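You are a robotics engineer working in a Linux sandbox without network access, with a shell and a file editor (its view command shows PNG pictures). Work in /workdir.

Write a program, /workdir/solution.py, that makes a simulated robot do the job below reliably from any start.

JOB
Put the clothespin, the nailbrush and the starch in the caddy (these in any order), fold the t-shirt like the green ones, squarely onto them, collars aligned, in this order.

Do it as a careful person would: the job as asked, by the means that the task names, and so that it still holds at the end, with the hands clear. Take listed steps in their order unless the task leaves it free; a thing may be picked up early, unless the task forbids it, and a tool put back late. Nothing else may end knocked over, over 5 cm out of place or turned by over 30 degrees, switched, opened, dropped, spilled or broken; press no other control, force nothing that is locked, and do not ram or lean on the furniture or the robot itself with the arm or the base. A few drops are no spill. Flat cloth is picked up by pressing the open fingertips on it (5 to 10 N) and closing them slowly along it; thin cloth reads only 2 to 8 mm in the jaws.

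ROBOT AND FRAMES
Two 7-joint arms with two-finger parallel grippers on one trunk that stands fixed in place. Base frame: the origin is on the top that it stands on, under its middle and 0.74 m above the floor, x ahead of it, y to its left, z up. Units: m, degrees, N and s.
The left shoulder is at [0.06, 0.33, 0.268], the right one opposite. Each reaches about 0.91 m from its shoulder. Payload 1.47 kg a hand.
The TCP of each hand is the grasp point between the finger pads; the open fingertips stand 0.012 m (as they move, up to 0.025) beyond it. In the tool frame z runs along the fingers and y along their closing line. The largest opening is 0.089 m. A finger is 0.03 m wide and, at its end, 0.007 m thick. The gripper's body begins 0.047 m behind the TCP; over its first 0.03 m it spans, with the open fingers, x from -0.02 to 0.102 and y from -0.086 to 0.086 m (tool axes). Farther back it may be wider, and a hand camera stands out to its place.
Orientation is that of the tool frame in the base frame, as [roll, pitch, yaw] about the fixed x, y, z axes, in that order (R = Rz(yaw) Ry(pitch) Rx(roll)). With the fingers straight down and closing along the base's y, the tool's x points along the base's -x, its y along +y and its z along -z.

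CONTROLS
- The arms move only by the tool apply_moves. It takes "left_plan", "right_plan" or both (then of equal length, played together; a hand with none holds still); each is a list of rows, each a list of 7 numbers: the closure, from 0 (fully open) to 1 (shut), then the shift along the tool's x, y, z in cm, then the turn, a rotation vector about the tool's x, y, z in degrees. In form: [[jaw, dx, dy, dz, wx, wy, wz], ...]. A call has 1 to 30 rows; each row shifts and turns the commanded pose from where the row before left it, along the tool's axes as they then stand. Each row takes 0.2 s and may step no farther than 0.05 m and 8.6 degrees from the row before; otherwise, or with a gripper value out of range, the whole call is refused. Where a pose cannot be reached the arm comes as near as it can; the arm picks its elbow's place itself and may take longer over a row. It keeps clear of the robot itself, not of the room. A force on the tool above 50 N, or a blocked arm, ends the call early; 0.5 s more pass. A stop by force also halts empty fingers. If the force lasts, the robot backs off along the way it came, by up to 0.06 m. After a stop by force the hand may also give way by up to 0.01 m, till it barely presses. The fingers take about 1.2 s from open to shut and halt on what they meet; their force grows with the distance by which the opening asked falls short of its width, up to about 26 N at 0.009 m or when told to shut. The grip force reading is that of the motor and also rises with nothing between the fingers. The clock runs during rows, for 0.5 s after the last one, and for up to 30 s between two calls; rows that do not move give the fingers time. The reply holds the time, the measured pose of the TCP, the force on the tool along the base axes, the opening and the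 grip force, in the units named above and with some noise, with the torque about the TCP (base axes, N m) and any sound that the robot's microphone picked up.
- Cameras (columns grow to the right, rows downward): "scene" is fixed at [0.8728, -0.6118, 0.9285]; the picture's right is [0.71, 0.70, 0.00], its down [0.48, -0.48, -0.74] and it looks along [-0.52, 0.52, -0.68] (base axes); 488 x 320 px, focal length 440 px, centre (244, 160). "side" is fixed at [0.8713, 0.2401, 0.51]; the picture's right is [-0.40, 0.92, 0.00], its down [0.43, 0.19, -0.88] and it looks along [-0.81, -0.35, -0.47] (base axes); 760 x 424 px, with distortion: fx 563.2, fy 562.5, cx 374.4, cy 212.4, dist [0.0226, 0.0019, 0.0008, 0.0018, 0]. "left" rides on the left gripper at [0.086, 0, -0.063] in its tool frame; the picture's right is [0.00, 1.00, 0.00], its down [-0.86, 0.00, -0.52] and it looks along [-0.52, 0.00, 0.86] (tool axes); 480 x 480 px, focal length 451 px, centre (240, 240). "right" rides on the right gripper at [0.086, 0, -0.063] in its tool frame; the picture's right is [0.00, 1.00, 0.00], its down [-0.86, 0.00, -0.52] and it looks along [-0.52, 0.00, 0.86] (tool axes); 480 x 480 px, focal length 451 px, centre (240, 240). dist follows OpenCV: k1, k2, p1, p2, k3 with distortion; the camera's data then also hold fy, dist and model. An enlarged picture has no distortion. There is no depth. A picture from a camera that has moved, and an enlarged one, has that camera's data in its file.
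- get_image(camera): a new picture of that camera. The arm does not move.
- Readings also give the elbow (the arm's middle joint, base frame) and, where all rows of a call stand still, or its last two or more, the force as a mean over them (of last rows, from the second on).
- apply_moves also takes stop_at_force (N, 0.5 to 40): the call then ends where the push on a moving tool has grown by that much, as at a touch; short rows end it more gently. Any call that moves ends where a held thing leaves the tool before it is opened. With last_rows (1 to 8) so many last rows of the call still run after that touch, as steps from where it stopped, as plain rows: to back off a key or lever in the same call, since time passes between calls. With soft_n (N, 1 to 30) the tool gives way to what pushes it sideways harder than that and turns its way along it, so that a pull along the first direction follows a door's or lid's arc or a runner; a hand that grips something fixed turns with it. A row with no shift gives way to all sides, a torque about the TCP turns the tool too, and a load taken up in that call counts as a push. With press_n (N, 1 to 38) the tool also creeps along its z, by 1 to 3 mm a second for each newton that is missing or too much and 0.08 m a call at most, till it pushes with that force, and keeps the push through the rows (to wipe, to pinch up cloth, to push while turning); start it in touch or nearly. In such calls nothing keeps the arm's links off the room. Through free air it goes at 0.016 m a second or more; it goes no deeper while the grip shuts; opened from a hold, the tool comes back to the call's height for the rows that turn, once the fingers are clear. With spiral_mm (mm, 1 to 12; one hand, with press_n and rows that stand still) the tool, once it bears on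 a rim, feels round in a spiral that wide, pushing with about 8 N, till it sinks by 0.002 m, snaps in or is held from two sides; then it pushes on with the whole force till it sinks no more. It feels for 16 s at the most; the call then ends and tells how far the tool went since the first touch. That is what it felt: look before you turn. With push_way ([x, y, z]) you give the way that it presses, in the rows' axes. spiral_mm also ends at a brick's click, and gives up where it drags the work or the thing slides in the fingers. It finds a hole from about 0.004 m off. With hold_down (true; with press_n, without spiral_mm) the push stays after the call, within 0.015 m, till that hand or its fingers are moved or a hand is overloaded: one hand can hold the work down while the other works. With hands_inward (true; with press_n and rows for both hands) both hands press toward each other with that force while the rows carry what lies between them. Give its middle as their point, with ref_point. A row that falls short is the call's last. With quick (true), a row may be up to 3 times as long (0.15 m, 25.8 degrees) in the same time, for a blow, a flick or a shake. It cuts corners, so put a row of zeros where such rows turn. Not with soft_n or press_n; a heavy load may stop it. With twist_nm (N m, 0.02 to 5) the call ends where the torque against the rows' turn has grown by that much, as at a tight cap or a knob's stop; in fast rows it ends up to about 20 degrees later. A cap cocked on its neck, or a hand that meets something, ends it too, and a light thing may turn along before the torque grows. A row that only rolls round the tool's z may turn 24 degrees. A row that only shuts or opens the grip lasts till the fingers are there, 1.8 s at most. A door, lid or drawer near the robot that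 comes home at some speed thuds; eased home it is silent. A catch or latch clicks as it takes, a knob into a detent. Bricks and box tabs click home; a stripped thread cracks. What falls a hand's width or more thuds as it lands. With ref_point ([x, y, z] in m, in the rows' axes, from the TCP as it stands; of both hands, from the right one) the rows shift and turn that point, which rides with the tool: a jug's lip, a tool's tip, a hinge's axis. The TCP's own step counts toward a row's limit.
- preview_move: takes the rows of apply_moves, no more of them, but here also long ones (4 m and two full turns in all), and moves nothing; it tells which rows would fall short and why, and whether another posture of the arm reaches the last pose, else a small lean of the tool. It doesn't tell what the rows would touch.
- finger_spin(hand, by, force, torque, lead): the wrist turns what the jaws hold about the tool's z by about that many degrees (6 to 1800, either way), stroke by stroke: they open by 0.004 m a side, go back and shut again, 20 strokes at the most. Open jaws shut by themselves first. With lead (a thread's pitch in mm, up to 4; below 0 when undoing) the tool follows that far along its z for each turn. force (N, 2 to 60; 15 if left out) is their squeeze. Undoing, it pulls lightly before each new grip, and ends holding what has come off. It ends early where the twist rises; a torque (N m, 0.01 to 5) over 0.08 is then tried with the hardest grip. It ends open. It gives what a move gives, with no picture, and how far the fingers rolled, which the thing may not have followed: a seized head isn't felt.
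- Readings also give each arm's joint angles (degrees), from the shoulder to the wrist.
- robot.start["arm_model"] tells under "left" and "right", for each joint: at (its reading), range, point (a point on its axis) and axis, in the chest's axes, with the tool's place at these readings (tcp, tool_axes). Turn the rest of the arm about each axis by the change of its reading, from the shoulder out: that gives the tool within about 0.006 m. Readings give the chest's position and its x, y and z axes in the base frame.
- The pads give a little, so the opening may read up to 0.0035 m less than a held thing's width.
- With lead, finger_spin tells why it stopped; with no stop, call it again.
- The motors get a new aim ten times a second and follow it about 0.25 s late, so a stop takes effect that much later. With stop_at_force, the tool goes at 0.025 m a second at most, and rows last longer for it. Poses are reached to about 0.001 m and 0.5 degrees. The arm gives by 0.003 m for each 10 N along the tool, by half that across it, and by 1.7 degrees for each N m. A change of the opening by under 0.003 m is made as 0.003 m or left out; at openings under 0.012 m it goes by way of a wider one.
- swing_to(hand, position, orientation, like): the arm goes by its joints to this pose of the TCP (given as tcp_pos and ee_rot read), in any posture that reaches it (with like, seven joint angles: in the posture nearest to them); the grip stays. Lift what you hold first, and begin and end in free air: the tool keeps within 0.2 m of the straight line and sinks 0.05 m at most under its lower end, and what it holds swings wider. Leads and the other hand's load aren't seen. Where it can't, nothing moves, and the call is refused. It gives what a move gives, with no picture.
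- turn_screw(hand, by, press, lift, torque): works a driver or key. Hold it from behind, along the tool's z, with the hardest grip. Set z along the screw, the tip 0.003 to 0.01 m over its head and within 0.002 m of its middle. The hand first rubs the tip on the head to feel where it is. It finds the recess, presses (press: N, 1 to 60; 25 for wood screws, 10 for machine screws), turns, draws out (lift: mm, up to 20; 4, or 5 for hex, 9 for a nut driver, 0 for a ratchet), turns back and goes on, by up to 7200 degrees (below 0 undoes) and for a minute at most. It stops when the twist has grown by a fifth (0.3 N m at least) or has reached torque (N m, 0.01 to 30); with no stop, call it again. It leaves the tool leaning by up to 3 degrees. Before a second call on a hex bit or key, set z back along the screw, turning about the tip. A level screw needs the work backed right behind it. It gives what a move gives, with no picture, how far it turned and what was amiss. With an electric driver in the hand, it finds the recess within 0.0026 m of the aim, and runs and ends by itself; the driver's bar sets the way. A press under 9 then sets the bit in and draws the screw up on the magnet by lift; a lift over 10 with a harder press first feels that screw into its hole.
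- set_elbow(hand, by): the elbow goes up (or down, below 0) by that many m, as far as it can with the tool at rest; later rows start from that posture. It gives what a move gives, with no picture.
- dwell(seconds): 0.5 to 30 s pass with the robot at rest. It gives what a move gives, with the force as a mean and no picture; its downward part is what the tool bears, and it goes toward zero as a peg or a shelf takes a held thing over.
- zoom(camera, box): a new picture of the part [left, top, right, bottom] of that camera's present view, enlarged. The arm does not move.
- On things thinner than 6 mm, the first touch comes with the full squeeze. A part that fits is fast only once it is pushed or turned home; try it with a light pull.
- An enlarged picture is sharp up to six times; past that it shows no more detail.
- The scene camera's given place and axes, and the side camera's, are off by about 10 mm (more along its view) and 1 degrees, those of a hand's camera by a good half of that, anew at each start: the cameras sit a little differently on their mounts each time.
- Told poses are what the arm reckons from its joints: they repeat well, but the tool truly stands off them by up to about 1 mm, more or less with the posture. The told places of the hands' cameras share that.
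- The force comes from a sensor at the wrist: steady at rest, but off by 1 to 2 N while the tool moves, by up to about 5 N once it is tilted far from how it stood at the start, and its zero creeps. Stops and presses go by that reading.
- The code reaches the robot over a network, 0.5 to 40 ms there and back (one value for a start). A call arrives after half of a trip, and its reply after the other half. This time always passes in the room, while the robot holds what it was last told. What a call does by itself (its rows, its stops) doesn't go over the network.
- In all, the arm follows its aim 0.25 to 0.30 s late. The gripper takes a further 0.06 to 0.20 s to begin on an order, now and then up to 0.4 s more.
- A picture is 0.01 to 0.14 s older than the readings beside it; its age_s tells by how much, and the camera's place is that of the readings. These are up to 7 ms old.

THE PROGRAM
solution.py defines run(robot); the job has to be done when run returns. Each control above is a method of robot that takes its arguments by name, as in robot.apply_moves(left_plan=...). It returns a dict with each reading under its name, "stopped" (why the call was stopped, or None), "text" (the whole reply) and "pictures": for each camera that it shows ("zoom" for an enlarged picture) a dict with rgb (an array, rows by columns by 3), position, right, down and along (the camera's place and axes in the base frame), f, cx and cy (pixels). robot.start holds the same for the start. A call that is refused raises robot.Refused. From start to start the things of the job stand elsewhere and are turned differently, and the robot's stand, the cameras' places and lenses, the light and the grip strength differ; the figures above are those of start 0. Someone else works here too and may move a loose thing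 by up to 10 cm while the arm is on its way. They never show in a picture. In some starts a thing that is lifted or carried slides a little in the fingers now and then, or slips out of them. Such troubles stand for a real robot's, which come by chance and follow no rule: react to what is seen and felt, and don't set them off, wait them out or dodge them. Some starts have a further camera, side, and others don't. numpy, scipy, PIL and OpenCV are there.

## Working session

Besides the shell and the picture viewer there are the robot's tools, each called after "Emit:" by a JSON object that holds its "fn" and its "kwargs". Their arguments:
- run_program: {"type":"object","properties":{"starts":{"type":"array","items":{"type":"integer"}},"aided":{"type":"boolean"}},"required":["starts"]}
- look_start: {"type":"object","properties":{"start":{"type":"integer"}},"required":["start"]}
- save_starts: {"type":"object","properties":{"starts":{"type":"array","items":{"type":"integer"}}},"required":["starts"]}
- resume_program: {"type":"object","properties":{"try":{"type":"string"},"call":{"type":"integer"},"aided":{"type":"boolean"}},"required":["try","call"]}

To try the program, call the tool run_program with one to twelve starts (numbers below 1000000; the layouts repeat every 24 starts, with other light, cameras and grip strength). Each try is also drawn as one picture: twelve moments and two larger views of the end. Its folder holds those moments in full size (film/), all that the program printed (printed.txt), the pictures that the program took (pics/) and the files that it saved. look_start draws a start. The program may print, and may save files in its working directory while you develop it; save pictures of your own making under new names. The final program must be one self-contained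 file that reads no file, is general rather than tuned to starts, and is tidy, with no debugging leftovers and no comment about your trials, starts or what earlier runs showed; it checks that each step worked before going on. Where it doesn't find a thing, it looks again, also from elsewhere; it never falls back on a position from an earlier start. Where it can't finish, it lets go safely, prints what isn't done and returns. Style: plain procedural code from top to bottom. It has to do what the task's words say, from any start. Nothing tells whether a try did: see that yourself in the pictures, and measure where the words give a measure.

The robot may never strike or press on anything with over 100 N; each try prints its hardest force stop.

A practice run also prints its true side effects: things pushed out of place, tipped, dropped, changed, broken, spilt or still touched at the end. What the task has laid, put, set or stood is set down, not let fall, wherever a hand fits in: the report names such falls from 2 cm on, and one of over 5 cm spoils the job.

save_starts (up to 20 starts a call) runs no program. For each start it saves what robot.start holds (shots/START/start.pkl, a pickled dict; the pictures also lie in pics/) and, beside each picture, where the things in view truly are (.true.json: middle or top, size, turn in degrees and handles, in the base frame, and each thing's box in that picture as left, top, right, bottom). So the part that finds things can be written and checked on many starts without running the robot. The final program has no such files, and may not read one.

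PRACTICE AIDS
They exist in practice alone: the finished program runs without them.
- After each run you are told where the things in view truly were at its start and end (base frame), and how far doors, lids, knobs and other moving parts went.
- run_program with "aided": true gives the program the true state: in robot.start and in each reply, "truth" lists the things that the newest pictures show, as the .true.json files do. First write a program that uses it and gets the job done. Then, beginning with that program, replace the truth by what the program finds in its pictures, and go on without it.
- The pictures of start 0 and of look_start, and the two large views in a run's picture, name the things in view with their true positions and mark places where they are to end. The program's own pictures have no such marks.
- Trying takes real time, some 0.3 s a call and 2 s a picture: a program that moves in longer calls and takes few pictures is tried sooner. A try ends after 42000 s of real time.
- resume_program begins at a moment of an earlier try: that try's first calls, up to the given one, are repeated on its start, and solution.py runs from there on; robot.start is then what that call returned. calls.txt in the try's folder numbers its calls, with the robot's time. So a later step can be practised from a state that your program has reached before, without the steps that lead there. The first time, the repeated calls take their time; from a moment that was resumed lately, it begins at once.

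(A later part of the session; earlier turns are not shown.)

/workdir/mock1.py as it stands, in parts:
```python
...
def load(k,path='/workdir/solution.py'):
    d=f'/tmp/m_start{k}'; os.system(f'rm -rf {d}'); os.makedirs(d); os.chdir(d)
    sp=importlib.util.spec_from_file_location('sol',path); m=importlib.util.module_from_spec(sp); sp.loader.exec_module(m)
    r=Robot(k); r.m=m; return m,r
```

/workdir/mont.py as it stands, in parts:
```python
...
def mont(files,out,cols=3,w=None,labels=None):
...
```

```bash
cd /workdir && cut -c1-300 runs/007_start36/log.txt; grep scan runs/007_start20/log.txt | cut -c1-500
```

```text
1 {'shake': 0, 'press': True, 'edge': 'a', 'tilt': 0, 'O': array([ 0.235, -0.05 ]), 'mid': array([0.36, 0.13]), 'end1': array([0.24, 0.11])}
  [survey] rows 7 t 2.2 real 0 l [0.38, 0.579, 0.46] [90, 0, -31] F[-0.2, 0.0, 0.0] o0.0889 g0.1 e0.16 r [0.38, -0.179, 0.46] [270, 0, 31] F[0.0, 0.2, 0.1] o0.0889 g0.1 e0.01 
  [survey] rows 4 t 4.7 real 16 l [0.361, 0.179, 0.482] [90, 0, -31] F[0.1, -0.1, 0.0] o0.0889 g0.1 e-0.03 r [0.38, -0.478, 0.461] [270, 0, 31] F[0.2, 0.2, 0.0] o0.0889 g0.1 e0.03 
  [survey] rows 11 t 8.6 real 21 l [0.328, 0.019, 0.26] [90, 0, 0] F[0.4, 0.1, 0.1] o0.0889 g0.1 e-0.01 r [0.38, -0.328, 0.26] [90, 0, 0] F[0.0, 0.0, 0.0] o0.0889 g0.0 e-0.05 
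  [survey] rows 5 t 10.5 real 13 l [0.41, 0.1, 0.261] [180, 0, 0] F[0.3, 0.3, -0.2] o0.0889 g0.1 e0.00 r [0.46, -0.246, 0.26] [180, 0, 0] F[0.0, 0.1, 0.1] o0.0889 g0.0 e0.05 
  [survey] rows 5 t 12.3 real 12 l [0.33, 0.181, 0.26] [270, 0, 0] F[0.2, 0.0, 0.0] o0.0889 g0.0 e-0.08 r [0.38, -0.167, 0.261] [270, 0, 0] F[0.2, 0.2, -0.1] o0.0889 g0.0 e0.01 
mount {'left': [-5.8, 0.0, -0.4, 0.4, -0.2, -0.6], 'right': [0.8, 0.3, 1.9, 0.1, 0.8, -0.3]} 356
caddy [ 0.2369 -0.2347] 0.1 0.0013040457324368093
pile [0.2341 0.548 ] 0.6 0.0061239065542002535
  [survey] rows 8 t 16.0 real 20 l [0.401, 0.449, 0.221] [120, 0, 0] F[0.5, 0.0, 0.4] o0.0889 g0.0 e0.01 
  [items] rows 2 t 17.0 real 5 r [0.379, -0.179, 0.46] [270, 0, 31] F[-0.2, 0.4, 0.6] o0.0889 g0.1 e-0.01 
  [items] rows 1 t 17.9 real 5 r [0.381, -0.179, 0.461] [270, 0, 31] F[0.0, 0.4, 0.1] o0.0889 g0.1 e-0.01 
  [items] rows 6 t 19.7 real 7 r [0.383, -0.118, 0.16] [190, 0, 0] F[-0.1, 0.1, 0.4] o0.05 g0.1 e0.04 
  [items] rows 1 t 20.6 real 3 r [0.383, -0.117, 0.06] [190, 0, 0] F[-0.1, -0.5, -0.1] o0.05 g0.1 e0.10 
pick nailbrush [ 0.3807 -0.1175] 9.9 {'name': 'nailbrush', 'centre': [0.384, -0.117, 0.012], 'size': [0.078, 0.03, 0.024], 'yaw': 10.0, 'tilt': 0, 'foot_top_z': [0.0, 0.024]}
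  [items] rows 2 t 21.6 real 4 r [0.396, -0.115, 0.041] [190, -15, -3] F[-0.1, 0.1, 0.1] o0.05 g0.1 e0.17 
  [items] rows 1 t 23.6 real 10 r [0.395, -0.114, 0.006] [190, -15, -3] F[0.0, -0.1, 0.1] o0.05 g0.0 e0.19 
  [items] rows 1 t 24.9 real 7 r [0.397, -0.115, 0.008] [190, -14, -2] F[0.3, 0.3, 0.9] o0.0301 g21.9 e0.18 
  [items] rows 3 t 26.3 real 10 r [0.396, -0.114, 0.108] [190, -15, -2] F[-0.1, 0.0, -0.6] o0.0301 g22.2 e0.13 
  [items] rows 6 t 28.2 real 14 r [0.225, -0.261, 0.109] [180, -15, 0] F[0.1, 0.0, -0.2] o0.0301 g21.4 e-0.09 
  [items] rows 2 t 29.2 real 6 r [0.225, -0.26, 0.062] [180, -15, 0] F[0.1, 0.1, -0.2] o0.0301 g22.1 e-0.06 
  [items] rows 2 t 32.2 real 20 r [0.224, -0.26, 0.011] [180, -15, 0] F[0.2, 0.2, 0.5] o0.0301 g21.4 e0.01 stopped in row 2 (right hand): the force on the tool changed by as much as was asked; the commanded pose now lies on the row's line, as far along as the tool got
  [items] rows 5 t 34.0 real 8 r [0.225, -0.261, 0.111] [180, -15, 0] F[-0.4, 0.2, -0.2] o0.0381 g0.1 e-0.09 
  [items] rows 7 t 36.0 real 9 r [0.383, -0.179, 0.459] [270, 0, 31] F[0.4, 0.8, 0.1] o0.0889 g0.1 e0.00 
  [items] rows 1 t 36.9 real 5 r [0.381, -0.178, 0.46] [270, 0, 31] F[0.2, 0.0, 0.1] o0.0889 g0.1 e0.00 
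  [items] rows 7 t 38.9 real 11 r [0.376, -0.277, 0.16] [172, 0, 0] F[0.2, 0.1, 0.4] o0.0423 g0.0 e-0.02 
  [items] rows 7 t 41.0 real 11 r [0.38, -0.177, 0.46] [270, 0, 31] F[0.3, 0.1, 0.2] o0.0886 g0.0 e-0.00 
  [items] rows 1 t 41.8 real 5 r [0.38, -0.178, 0.46] [270, 0, 31] F[0.2, 0.4, 0.0] o0.0886 g0.0 e-0.00 
  [items] rows 7 t 44.0 real 8 r [0.376, -0.277, 0.159] [172, 0, 0] F[0.0, 0.2, 0.3] o0.042 g0.1 e-0.02 
  [items] rows 7 t 46.2 real 8 r [0.38, -0.177, 0.461] [270, 0, 31] F[0.2, 0.4, -0.1] o0.0886 g0.1 e-0.00 
  [items] rows 1 t 47.0 real 4 r [0.38, -0.178, 0.461] [270, 0, 31] F[0.2, 0.3, 0.0] o0.0886 g0.1 e-0.00 
  [items] rows 7 t 49.1 real 9 r [0.376, -0.278, 0.16] [172, 0, 0] F[0.1, 0.7, 0.0] o0.0423 g0.1 e-0.02 
  [items] rows 7 t 51.1 real 7 r [0.381, -0.177, 0.461] [271, 0, 31] F[0.1, 0.4, 0.0] o0.0889 g0.0 e0.00 
  [items] rows 1 t 52.0 real 4 r [0.38, -0.179, 0.46] [270, 0, 31] F[0.3, 0.0, 0.1] o0.0889 g0.1 e-0.00 
  [items] rows 7 t 54.0 real 10 r [0.376, -0.277, 0.16] [172, 0, 0] F[-0.1, 0.1, 0.2] o0.0416 g0.1 e-0.02 
  [items] rows 7 t 56.1 real 9 r [0.38, -0.178, 0.461] [270, 0, 31] F[0.1, 0.3, 0.0] o0.0889 g0.0 e-0.00 
  [items] rows 1 t 56.9 real 4 r [0.38, -0.179, 0.46] [270, 0, 31] F[0.4, 0.2, 0.2] o0.0889 g0.1 e-0.00 
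  [items] rows 3 t 58.1 real 6 r [0.487, -0.223, 0.161] [258, 0, 0] F[-0.4, -0.4, -0.3] o0.0861 g0.0 e0.10 
  [items] rows 1 t 59.1 real 7 r [0.485, -0.224, 0.059] [258, 0, 0] F[0.2, 0.4, 0.2] o0.0861 g0.0 e0.14 
pick starch [ 0.4858 -0.2245] 166.9 {'name': 'starch', 'centre': [0.486, -0.223, 0.013], 'size': [0.066, 0.036, 0.026], 'yaw': 167.0, 'tilt': 0, 'foot_top_z': [0.0, 0.026]}
  [items] rows 2 t 60.2 real 5 r [0.486, -0.225, 0.04] [257, -3, -15] F[-0.1, 0.0, 0.0] o0.0861 g0.0 e0.17 
  [items] rows 1 t 62.2 real 8 r [0.485, -0.224, 0.004] [257, -4, -15] F[0.0, 0.2, 0.1] o0.0861 g0.0 e0.18 
  [items] rows 1 t 63.6 real 6 r [0.487, -0.224, 0.004] [257, -3, -14] F[-1.0, -0.2, 3.4] o0.0655 g9.7 e0.18 
  [items] rows 3 t 64.8 real 7 r [0.486, -0.224, 0.103] [257, -3, -14] F[-0.1, 0.1, -0.5] o0.0655 g10.2 e0.14 
  [items] rows 12 t 67.7 real 19 r [0.282, -0.234, 0.107] [180, -15, 0] F[0.2, 0.2, -0.7] o0.0655 g10.1 e0.01 
  [items] rows 2 t 68.8 real 7 r [0.282, -0.235, 0.059] [180, -15, 0] F[0.2, 0.3, -0.3] o0.0655 g9.9 e0.04 
  [items] rows 2 t 71.9 real 20 r [0.282, -0.234, 0.008] [180, -15, 0] F[0.3, 0.3, 0.4] o0.0655 g10.2 e0.08 stopped in row 2 (right hand): the force on the tool changed by as much as was asked; the commanded pose now lies on the row's line, as far along as the tool got
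  [items] rows 5 t 73.7 real 10 r [0.282, -0.234, 0.108] [180, -15, 0] F[0.0, 0.0, 0.0] o0.0735 g0.0 e0.00 
  [items] rows 7 t 75.7 real 7 r [0.382, -0.179, 0.46] [270, 0, 31] F[0.3, 0.3, 0.0] o0.0889 g0.0 e0.04 
  [heap] rows 4 t 77.9 real 8 l [0.351, 0.159, 0.5] [90, 0, -31] F[-0.4, 0.0, -0.2] o0.0889 g0.1 e-0.03 r [0.397, -0.449, 0.218] [240, 0, 0] F[0.0, 0.2, 0.1] o0.0889 g0.1 e-0.03 
truth ([[0.253, 0.026, 0.001], [0.261, 0.05, 0.001], [0.21, 0.099, 0.001], [0.324, 0.052, 0.007]], [0.181, 0.045, 0.01], 0.23, 0.068)
first pinch [ 0.34299484 -0.02434588] [-0.8365997  0.5478147]
  [tail] rows 5 t 79.7 real 8 l [0.329, -0.016, 0.132] [147, 0, 0] F[0.5, -0.1, -0.5] o0.0336 g0.0 e-0.00 r [0.4, -0.45, 0.221] [240, 0, 0] F[0.0, 0.1, -0.1] o0.0889 g0.0 e-0.02 
  [tail] rows 3 t 81.0 real 28 l [0.33, -0.015, 0.012] [147, 0, 0] F[-0.1, 0.3, 0.2] o0.0336 g0.0 e0.02 
  [tail] rows 3 t 87.0 real 506 l [0.331, -0.016, 0.002] [147, 0, 0] F[0.2, 0.5, 5.1] o0.0035 g7.9 e0.03 
  [tail] rows 7 t 89.2 real 188 l [0.419, 0.03, 0.558] [90, 14, -11] F[0.3, 0.2, -0.7] o0.0032 g7.2 e0.09 
  [tail] rows 13 t 93.2 real 186 l [0.34, 0.298, 0.239] [90, 0, -15] F[0.1, 0.2, 0.0] o0.0032 g7.0 e-0.07 r [0.42, -0.049, 0.299] [270, 0, 31] F[0.2, 0.2, 0.1] o0.0889 g0.0 e0.10 
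tail tip [0.38674648 0.07537763] [-0.48725679  0.87325873] [[0.367, 0.326, 0.002], [0.31, 0.153, 0.001], [0.394, 0.086, 0.001], [0.381, 0.292, 0.176]]
  [tail] rows 3 t 95.1 real 71 l [0.34, 0.301, 0.24] [90, 0, -25] F[0.3, -0.2, -0.3] o0.0032 g7.0 e-0.06 r [0.379, 0.088, 0.088] [280, 0, 0] F[0.1, 0.1, 0.1] o0.0339 g0.1 e0.07 
  [tail] rows 2 t 96.9 real 69 r [0.379, 0.09, 0.009] [281, 0, 0] F[0.1, -0.3, 1.6] o0.0339 g0.0 e0.08 
  [tail] rows 3 t 98.8 real 85 r [0.379, 0.091, 0.007] [280, 0, 0] F[-0.2, -0.1, 5.9] o0.0053 g22.1 e0.08 
  [lay1] rows 7 t 101.7 real 111 l [0.621, 0.168, 0.38] [77, 3, -11] F[-0.2, -0.1, -0.2] o0.0032 g7.5 e0.21 r [0.558, -0.106, 0.379] [257, 2, 9] F[0.1, 0.4, 0.1] o0.0049 g22.1 e0.15 
  [lay1] rows 1 t 103.3 real 98 l [0.626, 0.182, 0.379] [77, 3, -11] F[0.4, 0.1, -0.2] o0.0032 g7.3 e0.21 r [0.555, -0.125, 0.379] [257, 2, 10] F[0.2, 0.5, -0.3] o0.0049 g21.8 e0.14 
  [lay1] rows 1 t 104.9 real 143 l [0.63, 0.199, 0.38] [77, 4, -11] F[0.0, -0.8, -0.3] o0.0032 g7.2 e0.21 r [0.552, -0.142, 0.38] [257, 2, 10] F[0.4, 1.0, -0.3] o0.0049 g21.9 e0.13 
  [lay1] rows 1 t 105.7 real 59 l [0.634, 0.215, 0.38] [77, 4, -11] F[-0.6, -3.3, 0.1] o0.0032 g7.1 e0.21 r [0.547, -0.157, 0.38] [257, 2, 10] F[1.1, 3.7, -0.2] o0.0049 g22.0 e0.13 
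span 0.3850000000000001 3.601574851569627
  [lay1] rows 14 t 109.2 real 296 l [0.279, 0.292, 0.017] [77, -3, -9] F[-0.5, -1.6, -0.8] o0.0032 g6.7 e-0.01 r [0.198, -0.071, 0.017] [257, 2, 10] F[0.7, 1.5, 0.4] o0.0049 g22.2 e0.08 
  [lay1] rows 4 t 111.1 real 126 l [0.28, 0.292, 0.117] [77, -2, -9] F[0.3, 0.0, -0.3] o0.028 g0.0 e-0.11 r [0.199, -0.072, 0.116] [257, 2, 10] F[0.4, 0.3, 0.1] o0.028 g0.1 e0.06 
  [s1] rows 4 t 112.5 real 6 l [0.351, 0.161, 0.501] [90, 0, -31] F[-0.1, -0.3, -0.4] o0.0889 g0.0 e-0.03 r [0.401, -0.449, 0.22] [240, 0, 0] F[-0.2, -0.1, -0.1] o0.0889 g0.0 e-0.02 
truth ([[0.497, 0.176, 0.002], [0.379, -0.116, 0.012], [0.23, -0.065, 0.001], [0.334, 0.252, 0.02]], [0.357, 0.061, 0.006], 0.57, 0.03)
side (3, 0)
  [c0] rows 6 t 114.4 real 8 l [0.516, 0.15, 0.14] [156, 0, -1] F[0.4, -0.1, -0.4] o0.0343 g0.0 e0.16 r [0.297, 0.25, 0.133] [156, 0, -1] F[0.4, 0.3, 0.5] o0.0343 g0.0 e0.11 
  [c0] rows 4 t 116.0 real 37 l [0.482, 0.169, 0.008] [156, 0, 0] F[0.2, -0.2, -0.2] o0.0343 g0.1 e0.21 r [0.331, 0.237, 0.006] [156, 0, 0] F[-0.1, 0.3, 0.6] o0.0343 g0.0 e0.13 
  [c0] rows 3 t 121.9 real 326 l [0.483, 0.168, 0.002] [156, 0, 0] F[-0.5, 1.0, 5.5] o0.0024 g21.8 e0.21 r [0.331, 0.238, 0.004] [156, 0, 1] F[0.2, 0.0, 6.1] o0.0049 g4.3 e0.13 
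  [c0] rows 11 t 126.1 real 102 l [0.635, 0.075, 0.518] [235, 30, -13] F[-0.2, -0.1, -0.6] o0.0024 g22.4 e0.18 r [0.478, -0.15, 0.517] [235, 8, 3] F[0.1, 0.2, -0.1] o0.0038 g2.0 e0.12 
tension 0.20889029103983223
  [c0] rows 3 t 128.1 real 57 l [0.643, 0.086, 0.52] [235, 30, -13] F[-0.3, -0.9, -0.4] o0.0024 g22.0 e0.18 r [0.468, -0.164, 0.521] [235, 9, 4] F[0.6, 0.9, -0.1] o0.0038 g2.6 e0.10 
  [c0] rows 24 t 133.6 real 156 l [0.311, 0.355, 0.013] [253, 0, 0] F[-0.1, -0.8, 0.2] o0.0024 g21.5 e0.03 r [0.316, 0.051, 0.015] [253, 0, 0] F[-0.1, 0.5, 1.6] o0.0046 g3.0 e0.12 
  [c0] rows 4 t 135.6 real 58 l [0.312, 0.356, 0.113] [253, 0, 0] F[0.3, 0.4, 0.3] o0.0283 g0.1 e-0.07 r [0.315, 0.051, 0.115] [253, 0, 0] F[-0.1, 0.2, 0.0] o0.0283 g0.0 e0.10 
  [c0] rows 10 t 138.5 real 22 l [0.351, 0.161, 0.501] [90, 0, -31] F[0.2, -0.3, -0.2] o0.0889 g0.1 e-0.03 r [0.4, -0.45, 0.222] [240, 0, 0] F[-0.1, 0.2, 0.1] o0.0889 g0.1 e-0.03 
truth ([[0.324, 0.354, 0.006], [0.417, 0.259, 0.003], [0.349, -0.042, 0.001], [0.326, 0.051, 0.029]], [0.209, 0.028, 0.013], 0.49, 0.056)
  [foldb] rows 4 t 139.9 real 5 l [0.397, 0.251, 0.14] [60, 0, 0] F[-0.2, 0.2, -0.9] o0.0339 g0.1 e0.01 r [0.339, -0.026, 0.14] [240, 0, -1] F[-0.2, 0.3, 0.4] o0.0339 g0.1 e0.08 
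  [foldb] rows 3 t 141.1 real 18 l [0.401, 0.252, 0.007] [60, 0, 0] F[0.3, -0.2, -0.5] o0.0339 g0.1 e0.12 r [0.341, -0.025, 0.008] [240, 0, 0] F[0.1, 0.2, 0.7] o0.0339 g0.0 e0.13 
  [foldb] rows 3 t 144.1 real 129 l [0.402, 0.252, 0.003] [60, 0, 0] F[-1.1, 0.5, 6.4] o0.0038 g22.3 e0.13 r [0.342, -0.024, 0.003] [240, 0, 1] F[-0.5, -0.5, 6.4] o0.0049 g21.9 e0.13 
  [foldb] rows 12 t 147.2 real 205 l [0.31, 0.303, 0.012] [60, 0, 0] F[0.5, 0.1, 2.3] o0.0038 g22.0 e0.02 r [0.09, 0.116, 0.018] [240, 0, 0] F[0.3, 0.3, 0.1] o0.0049 g22.0 e0.08 
  [foldb] rows 4 t 149.1 real 60 l [0.309, 0.304, 0.111] [60, 0, 0] F[0.2, -0.4, -0.2] o0.028 g0.0 e-0.09 r [0.09, 0.115, 0.117] [240, 0, 0] F[-0.1, 0.2, 0.0] o0.0276 g0.0 e0.07 
  [foldb] rows 6 t 151.7 real 16 l [0.351, 0.159, 0.501] [90, 0, -31] F[0.3, -0.3, -0.2] o0.0889 g0.1 e-0.03 r [0.401, -0.448, 0.219] [240, 0, 0] F[-0.1, 0.3, 0.1] o0.0889 g0.0 e-0.02 
truth ([[0.322, 0.354, 0.007], [0.32, 0.313, 0.016], [0.102, 0.1, 0.01], [0.171, 0.152, 0.01]], [0.174, 0.046, 0.032], 0.29, 0.053)
box [0.213 0.197] 55.0 0.394 0.133 fill 0.765
cross {'left': array([0.18444123, 0.23389626]), 'right': array([0.14470593, 0.02247723])} 145.01578903198245
  [cross] rows 6 t 154.6 real 10 l [0.187, 0.245, 0.141] [30, -25, 3] F[0.4, -0.1, -0.2] o0.0399 g0.1 e-0.07 r [0.144, 0.01, 0.139] [145, 2, 11] F[0.0, 0.3, 0.0] o0.0395 g0.1 e-0.03 
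  [cross] rows 3 t 156.1 real 29 l [0.184, 0.234, 0.011] [30, -14, -2] F[0.1, -0.2, 0.4] o0.0399 g0.0 e-0.03 r [0.145, 0.023, 0.01] [145, 2, 12] F[0.2, 0.4, 0.8] o0.0395 g0.2 e0.07 
  [cross] rows 3 t 158.6 real 96 l [0.182, 0.233, 0.005] [30, -14, -3] F[0.5, 0.9, 4.7] o0.0018 g21.8 e-0.03 r [0.145, 0.025, 0.005] [145, 2, 12] F[0.4, -0.5, 5.7] o0.0035 g21.7 e0.08 
  [cross] rows 7 t 160.8 real 85 l [0.256, 0.338, 0.105] [30, -9, -15] F[-0.1, -0.5, -0.4] o0.0018 g22.0 e-0.10 r [0.217, 0.125, 0.105] [145, 2, 14] F[0.0, 0.8, 0.1] o0.0035 g22.4 e0.08 
  [cross] rows 4 t 162.4 real 86 l [0.307, 0.409, 0.028] [30, -3, -15] F[-0.1, -0.1, 0.3] o0.0018 g22.1 e0.01 r [0.268, 0.198, 0.028] [145, 3, 15] F[0.1, 0.2, 0.4] o0.0035 g21.7 e0.18 
  [cross] rows 4 t 164.7 real 136 l [0.308, 0.409, 0.128] [30, -3, -15] F[0.0, -0.1, -0.2] o0.0276 g0.0 e-0.08 r [0.268, 0.199, 0.128] [145, 3, 15] F[0.2, 0.2, 0.1] o0.0276 g0.1 e0.14 
  [cross] rows 2 t 165.7 real 22 r [0.307, 0.079, 0.158] [145, 3, 15] F[0.4, 0.0, 0.1] o0.0276 g0.1 e0.06 
  [cross] rows 6 t 168.3 real 7 l [0.35, 0.269, 0.379] [90, 0, -31] F[0.2, 0.0, -0.4] o0.0889 g0.0 e-0.07 r [0.401, -0.45, 0.223] [240, 0, 0] F[0.0, 0.2, 0.2] o0.0889 g0.2 e-0.01 
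truth ([[0.376, 0.467, 0.007], [0.379, 0.421, 0.016], [0.189, 0.26, 0.009], [0.284, 0.328, 0.005]], [0.297, 0.218, 0.019], 0.23, 0.073)
box [0.299 0.331] 62.3 0.314 0.135 fill 0.709
  [move] rows 5 t 170.7 real 8 l [0.365, 0.453, 0.102] [152, 0, 0] F[0.3, 0.0, -0.4] o0.05 g0.1 e0.01 r [0.449, -0.129, 0.28] [270, 0, 31] F[0.1, 0.5, 0.3] o0.0889 g0.1 e0.04 
  [move] rows 2 t 171.7 real 13 l [0.362, 0.453, 0.019] [152, 0, 0] F[0.3, 0.3, -0.5] o0.05 g0.2 e0.09 
  [move] rows 3 t 174.5 real 125 l [0.363, 0.453, 0.003] [152, 0, 0] F[-1.6, -0.9, 8.1] o0.0007 g22.3 e0.10 
  [move] rows 12 t 177.6 real 106 l [0.246, 0.23, 0.382] [152, -8, 4] F[0.0, -0.1, -0.5] o0.0007 g21.5 e-0.10 
  [move] rows 19 t 179.6 real 70 l [0.322, 0.376, 0.382] [206, -5, 2] F[0.3, -0.5, -0.1] o0.0 g17.8 e-0.05 stopped in row 8 (left hand): the held thing left the tool; the commanded pose is now the measured one
  [move] rows 24 t 185.1 real 50 l [0.089, 0.546, 0.058] [271, 0, 0] F[0.4, 0.0, 0.2] o0.0 g17.6 e-0.03 
  [move] rows 4 t 187.9 real 11 l [0.089, 0.546, 0.158] [270, 0, 0] F[0.2, -0.2, 0.0] o0.028 g0.1 e-0.06 
  [move] rows 11 t 190.8 real 10 l [0.3, 0.578, 0.329] [90, 0, -31] F[-0.2, 0.0, -0.4] o0.0886 g0.1 e0.03 
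box [0.291 0.373] 138.7 0.121 0.185 fill 0.654
{'name': 'yellow t-shirt', 'centre': [0.257, 0.299, 0.026], 'corners': [[0.153, 0.214, 0.005], [0.23, 0.18, 0.006], [0.38, 0.378, 0.01], [0.33, 0.453, 0.004]], 'top_z': 0.079, 'own_corners': [[0.37, 0.401, 0.003], [0.295, 0.369, 0.002], [0.172, 0.187, 0.009], [0.187, 0.244, 0.009]], 'lies_open': 0.2
scan left 0 90 0  0.2:ok 0.18:ok 0.165:row 3 (row 3: joint 4 at its end (1 is at the shoulder); short by 0.01 0.15:row 3 (row 3: joint 4 at its end (1 is at the shoulder); short by 0.03 0.135:row 3 (row 3: joint 4 at its end (1 is at the shoulder); short by 0.04 0.12:row 3 (row 3: joint 4 at its end (1 is at the shoulder); short by 0.06
scan left 0 90 12  0.2:ok 0.18:ok 0.165:ok 0.15:ok 0.135:row 3 (row 3: the arm would meet the robot's body; short by 0.008 m an 0.12:row 3 (row 3: the arm would meet the robot's body; short by 0.031 m an
scan left 0 90 24  0.2:ok 0.18:ok 0.165:ok 0.15:ok 0.135:ok 0.12:row 3 (row 3: the arm would meet the robot's body; short by 0.016 m an
scan left 0 180 0  0.2:ok 0.18:ok 0.165:row 3 (row 3: joint 4 at its end (1 is at the shoulder); short by 0.01 0.15:row 3 (row 3: joint 4 at its end (1 is at the shoulder); short by 0.03 0.135:row 3 (row 3: joint 2, 4 at its end (1 is at the shoulder); short by 0 0.12:row 3 (row 3: joint 2, 4 at its end (1 is at the shoulder); short by 0
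scan left 0 180 12  0.2:ok 0.18:ok 0.165:ok 0.15:ok 0.135:ok 0.12:ok
scan left 0 180 24  0.2:ok 0.18:ok 0.165:ok 0.15:ok 0.135:ok 0.12:ok
scan left 20 90 0  0.2:ok 0.18:ok 0.165:row 3 (row 3: joint 4 at its end (1 is at the shoulder); short by 0.01 0.15:row 3 (row 3: joint 2, 4 at its end (1 is at the shoulder); short by 0 0.135:row 3 (row 3: joint 2, 4 at its end (1 is at the shoulder); short by 0 0.12:row 3 (row 3: joint 4 at its end (1 is at the shoulder); short by 0.06
scan left 20 90 12  0.2:ok 0.18:ok 0.165:ok 0.15:ok 0.135:row 3 (row 3: the arm would meet the robot's body; short by 0.008 m an 0.12:row 3 (row 3: the arm would meet the robot's body; short by 0.031 m an
scan left 20 90 24  0.2:ok 0.18:ok 0.165:ok 0.15:ok 0.135:ok 0.12:row 3 (row 3: the arm would meet the robot's body; short by 0.013 m an
scan left 20 180 0  0.2:ok 0.18:ok 0.165:row 3 (row 3: joint 4 at its end (1 is at the shoulder); short by 0.01 0.15:row 3 (row 3: joint 2, 4 at its end (1 is at the shoulder); short by 0 0.135:row 3 (row 3: joint 2, 4 at its end (1 is at the shoulder); short by 0 0.12:row 3 (row 3: joint 2, 4 at its end (1 is at the shoulder); short by 0
scan left 20 180 12  0.2:ok 0.18:ok 0.165:ok 0.15:ok 0.135:ok 0.12:ok
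scan left 20 180 24  0.2:ok 0.18:ok 0.165:ok 0.15:ok 0.135:ok 0.12:ok
scan right 0 90 0  0.2:ok 0.18:ok 0.165:row 3 (row 3: joint 4 at its end (1 is at the shoulder); short by 0.01 0.15:row 3 (row 3: joint 2, 4 at its end (1 is at the shoulder); short by 0 0.135:row 3 (row 3: joint 2, 4 at its end (1 is at the shoulder); short by 0 0.12:row 3 (row 3: joint 4 at its end (1 is at the shoulder); short by 0.06
scan right 0 90 12  0.2:ok 0.18:ok 0.165:ok 0.15:ok 0.135:row 3 (row 3: the arm would meet the robot's body; short by 0.016 m an 0.12:row 3 (row 3: the arm would meet the robot's body; short by 0.033 m an
scan right 0 90 24  0.2:ok 0.18:ok 0.165:ok 0.15:ok 0.135:ok 0.12:row 3 (row 3: the arm would meet the robot's body; short by 0.017 m an
scan right 0 180 0  0.2:ok 0.18:ok 0.165:row 3 (row 3: joint 4 at its end (1 is at the shoulder); short by 0.01 0.15:row 3 (row 3: joint 2, 4 at its end (1 is at the shoulder); short by 0 0.135:row 3 (row 3: joint 2, 4 at its end (1 is at the shoulder); short by 0 0.12:row 3 (row 3: joint 2, 4 at its end (1 is at the shoulder); short by 0
scan right 0 180 12  0.2:ok 0.18:ok 0.165:ok 0.15:ok 0.135:ok 0.12:ok
scan right 0 180 24  0.2:ok 0.18:ok 0.165:ok 0.15:ok 0.135:ok 0.12:ok
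scan right 45 90 0  0.2:ok 0.18:ok 0.165:row 3 (row 3: joint 4 at its end (1 is at the shoulder); short by 0.02 0.15:row 3 (row 3: joint 2, 4 at its end (1 is at the shoulder); short by 0 0.135:row 3 (row 3: joint 2, 4 at its end (1 is at the shoulder); short by 0 0.12:row 3 (row 3: joint 2, 4 at its end (1 is at the shoulder); short by 0
scan right 45 90 12  0.2:ok 0.18:ok 0.165:ok 0.15:ok 0.135:row 3 (row 3: the arm would meet the robot's body; short by 0.02 m and 0.12:row 3 (row 3: the arm would meet the robot's body; short by 0.021 m an
scan right 45 90 24  0.2:ok 0.18:ok 0.165:ok 0.15:ok 0.135:ok 0.12:row 3 (row 3: the arm would meet the robot's body; short by 0.008 m an
scan right 45 180 0  0.2:ok 0.18:ok 0.165:row 3 (row 3: joint 4 at its end (1 is at the shoulder); short by 0.01 0.15:row 3 (row 3: joint 2, 4 at its end (1 is at the shoulder); short by 0 0.135:row 3 (row 3: joint 2, 4 at its end (1 is at the shoulder); short by 0 0.12:row 3 (row 3: joint 2, 4 at its end (1 is at the shoulder); short by 0
scan right 45 180 12  0.2:ok 0.18:ok 0.165:ok 0.15:ok 0.135:ok 0.12:ok
scan right 45 180 24  0.2:ok 0.18:ok 0.165:ok 0.15:ok 0.135:ok 0.12:ok
```

```bash
cd /workdir && cat mont.py rect.py && ls runs/007_start36 runs/007_start228 | head -150 | tr '\n' ' '
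```

```text
import sys, cv2, numpy as np
def mont(files,out,cols=3,w=None,labels=None):
    ims=[cv2.imread(f) if isinstance(f,str) else f for f in files]
    if w: ims=[cv2.resize(i,(w,int(i.shape[0]*w/i.shape[1])),interpolation=cv2.INTER_AREA if w<i.shape[1] else cv2.INTER_CUBIC) for i in ims]
    H=max(i.shape[0] for i in ims); W=max(i.shape[1] for i in ims)
    rows=(len(ims)+cols-1)//cols
    M=np.zeros((rows*H,cols*W,3),np.uint8)
    for k,i in enumerate(ims):
        i=i.copy()
        t=labels[k] if labels else (files[k][-40:] if isinstance(files[k],str) else str(k))
        cv2.putText(i,t,(3,13),0,0.42,(0,0,0),3);cv2.putText(i,t,(3,13),0,0.42,(255,255,255),1)
        r,c=divmod(k,cols); M[r*H:r*H+i.shape[0],c*W:c*W+i.shape[1]]=i
    cv2.imwrite(out,M)
if __name__=='__main__':
    out=sys.argv[1]; cols=int(sys.argv[2]); w=int(sys.argv[3])
    mont(sys.argv[4:],out,cols,w or None)
import numpy as np,cv2,pickle
def rect(p,x0,x1,y0,y1,res,z=0):
    xs=np.arange(x0,x1,res); ys=np.arange(y0,y1,res)
    X=np.zeros((len(xs),len(ys),3)); X[...,0]=xs[:,None]; X[...,1]=ys[None]; X[...,2]=z
    d=X-p['position']; zz=d@p['along']; mx=d@p['right']/zz*p['f']+p['cx']-0.5; my=d@p['down']/zz*p['f']+p['cy']-0.5
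    h,w=p['rgb'].shape[:2]
    ok=(zz>0)&(mx>=0)&(mx<=w-1)&(my>=0)&(my<=h-1)
    return cv2.remap(np.ascontiguousarray(p['rgb'][...,::-1]),mx.astype('f4'),my.astype('f4'),cv2.INTER_LINEAR),ok,mx,my
def pic(f):
    r=pickle.load(open(f,'rb')); return list(r['pictures'].values())[0]
runs/007_start228: 01_survey_left.pkl 02_survey_right.pkl 03_survey_left.pkl 04_survey_right.pkl 05_survey_left.pkl 06_survey_right.pkl 07_survey_left.pkl 08_survey_right.pkl 09_survey_left.pkl 10_survey_right.pkl 11_items_right.pkl 12_items_right.pkl 13_items_right.pkl 14_items_right.pkl 15_items_right.pkl 16_items_right.pkl 17_items_right.pkl 18_items_right.pkl 19_items_right.pkl 20_items_right.pkl 21_items_right.pkl 22_items_right.pkl 23_items_right.pkl 24_items_right.pkl 25_items_right.pkl 26_items_right.pkl 27_items_right.pkl 28_items_right.pkl 29_items_right.pkl 30_items_right.pkl 31_items_right.pkl 32_items_right.pkl 33_items_right.pkl 34_heap_left.pkl 35_tail_hangscene.pkl 36_tail_hangside.pkl 37_tail_right.pkl 38_lay1_heldscene.pkl 39_lay1_heldside.pkl 40_s1_left.pkl 41_c0_heldscene.pkl 42_c0_heldside.pkl 43_c0_left.pkl 44_c1_heldscene.pkl 45_c1_heldside.pkl 46_c1_left.pkl 47_foldb_left.pkl 48_cross_midscene.pkl 49_cross_midside.pkl 50_cross_left.pkl 51_move_left.pkl 52_move_hangscene.pkl 53_move_hangside.pkl 54_move_left.pkl 55_move_overside.pkl 56_end_left.pkl calls.txt film film.png log.txt pics printed.txt solution.py  runs/007_start36: 01_survey_left.pkl 02_survey_right.pkl 03_survey_left.pkl 04_survey_right.pkl 05_survey_left.pkl 06_survey_right.pkl 07_survey_left.pkl 08_survey_right.pkl 09_survey_left.pkl 10_survey_right.pkl 11_items_right.pkl 12_items_right.pkl 13_items_right.pkl 14_items_right.pkl 15_items_right.pkl 16_items_right.pkl 17_items_right.pkl 18_items_right.pkl 19_items_right.pkl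 20_items_right.pkl 21_items_right.pkl 22_items_right.pkl 23_items_right.pkl 24_items_right.pkl 25_items_right.pkl 26_items_right.pkl 27_items_right.pkl 28_items_right.pkl 29_items_right.pkl 30_items_right.pkl 31_items_right.pkl 32_items_right.pkl 33_items_right.pkl 34_heap_left.pkl 35_tail_hangscene.pkl 36_tail_hangside.pkl 37_tail_right.pkl 38_lay1_heldscene.pkl 39_lay1_heldside.pkl 40_s1_left.pkl 41_c0_heldscene.pkl 42_c0_heldside.pkl 43_c0_left.pkl 44_foldb_left.pkl 45_cross_midscene.pkl 46_cross_midside.pkl 47_cross_left.pkl 48_move_left.pkl 49_move_hangscene.pkl 50_move_hangside.pkl 51_move_left.pkl 52_move_overscene.pkl 53_move_overside.pkl 54_end_left.pkl 55_end_scene.pkl 56_end_side.pkl calls.txt film film.png log.txt pics printed.txt solution.py 
```

```bash
cd /workdir && cat > show.py <<'E'
#!/usr/bin/env python3
# usage: show.py out cols width pattern...   (patterns relative to runs/)
import sys,glob,pickle,cv2,numpy as np
from mont import mont
def img(f):
    r=pickle.load(open(f,'rb')); return np.ascontiguousarray(list(r['pictures'].values())[0]['rgb'][...,::-1])
def square(i,w):
    s=w/max(i.shape[:2]); return cv2.resize(i,None,fx=s,fy=s,interpolation=cv2.INTER_AREA if s<1 else cv2.INTER_CUBIC)
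if __name__=='__main__':
    fs=[f for p in sys.argv[4:] for f in sorted(glob.glob('runs/'+p+'.pkl'))]
    mont([square(img(f),int(sys.argv[3])) for f in fs],'view/'+sys.argv[1]+'.png',int(sys.argv[2]),None,[f.split('start')[1][:-4] for f in fs]); print(len(fs))
E
chmod +x show.py; ./show.py a 5 380 '007_start36/3[4-9]*' '007_start36/4*' '007_start36/5[0-3]*'; ./show.py b 5 380 '007_start228/3[5-9]*' '007_start228/4*' '007_start228/5[0-6]*'
```

```text
20
22
```

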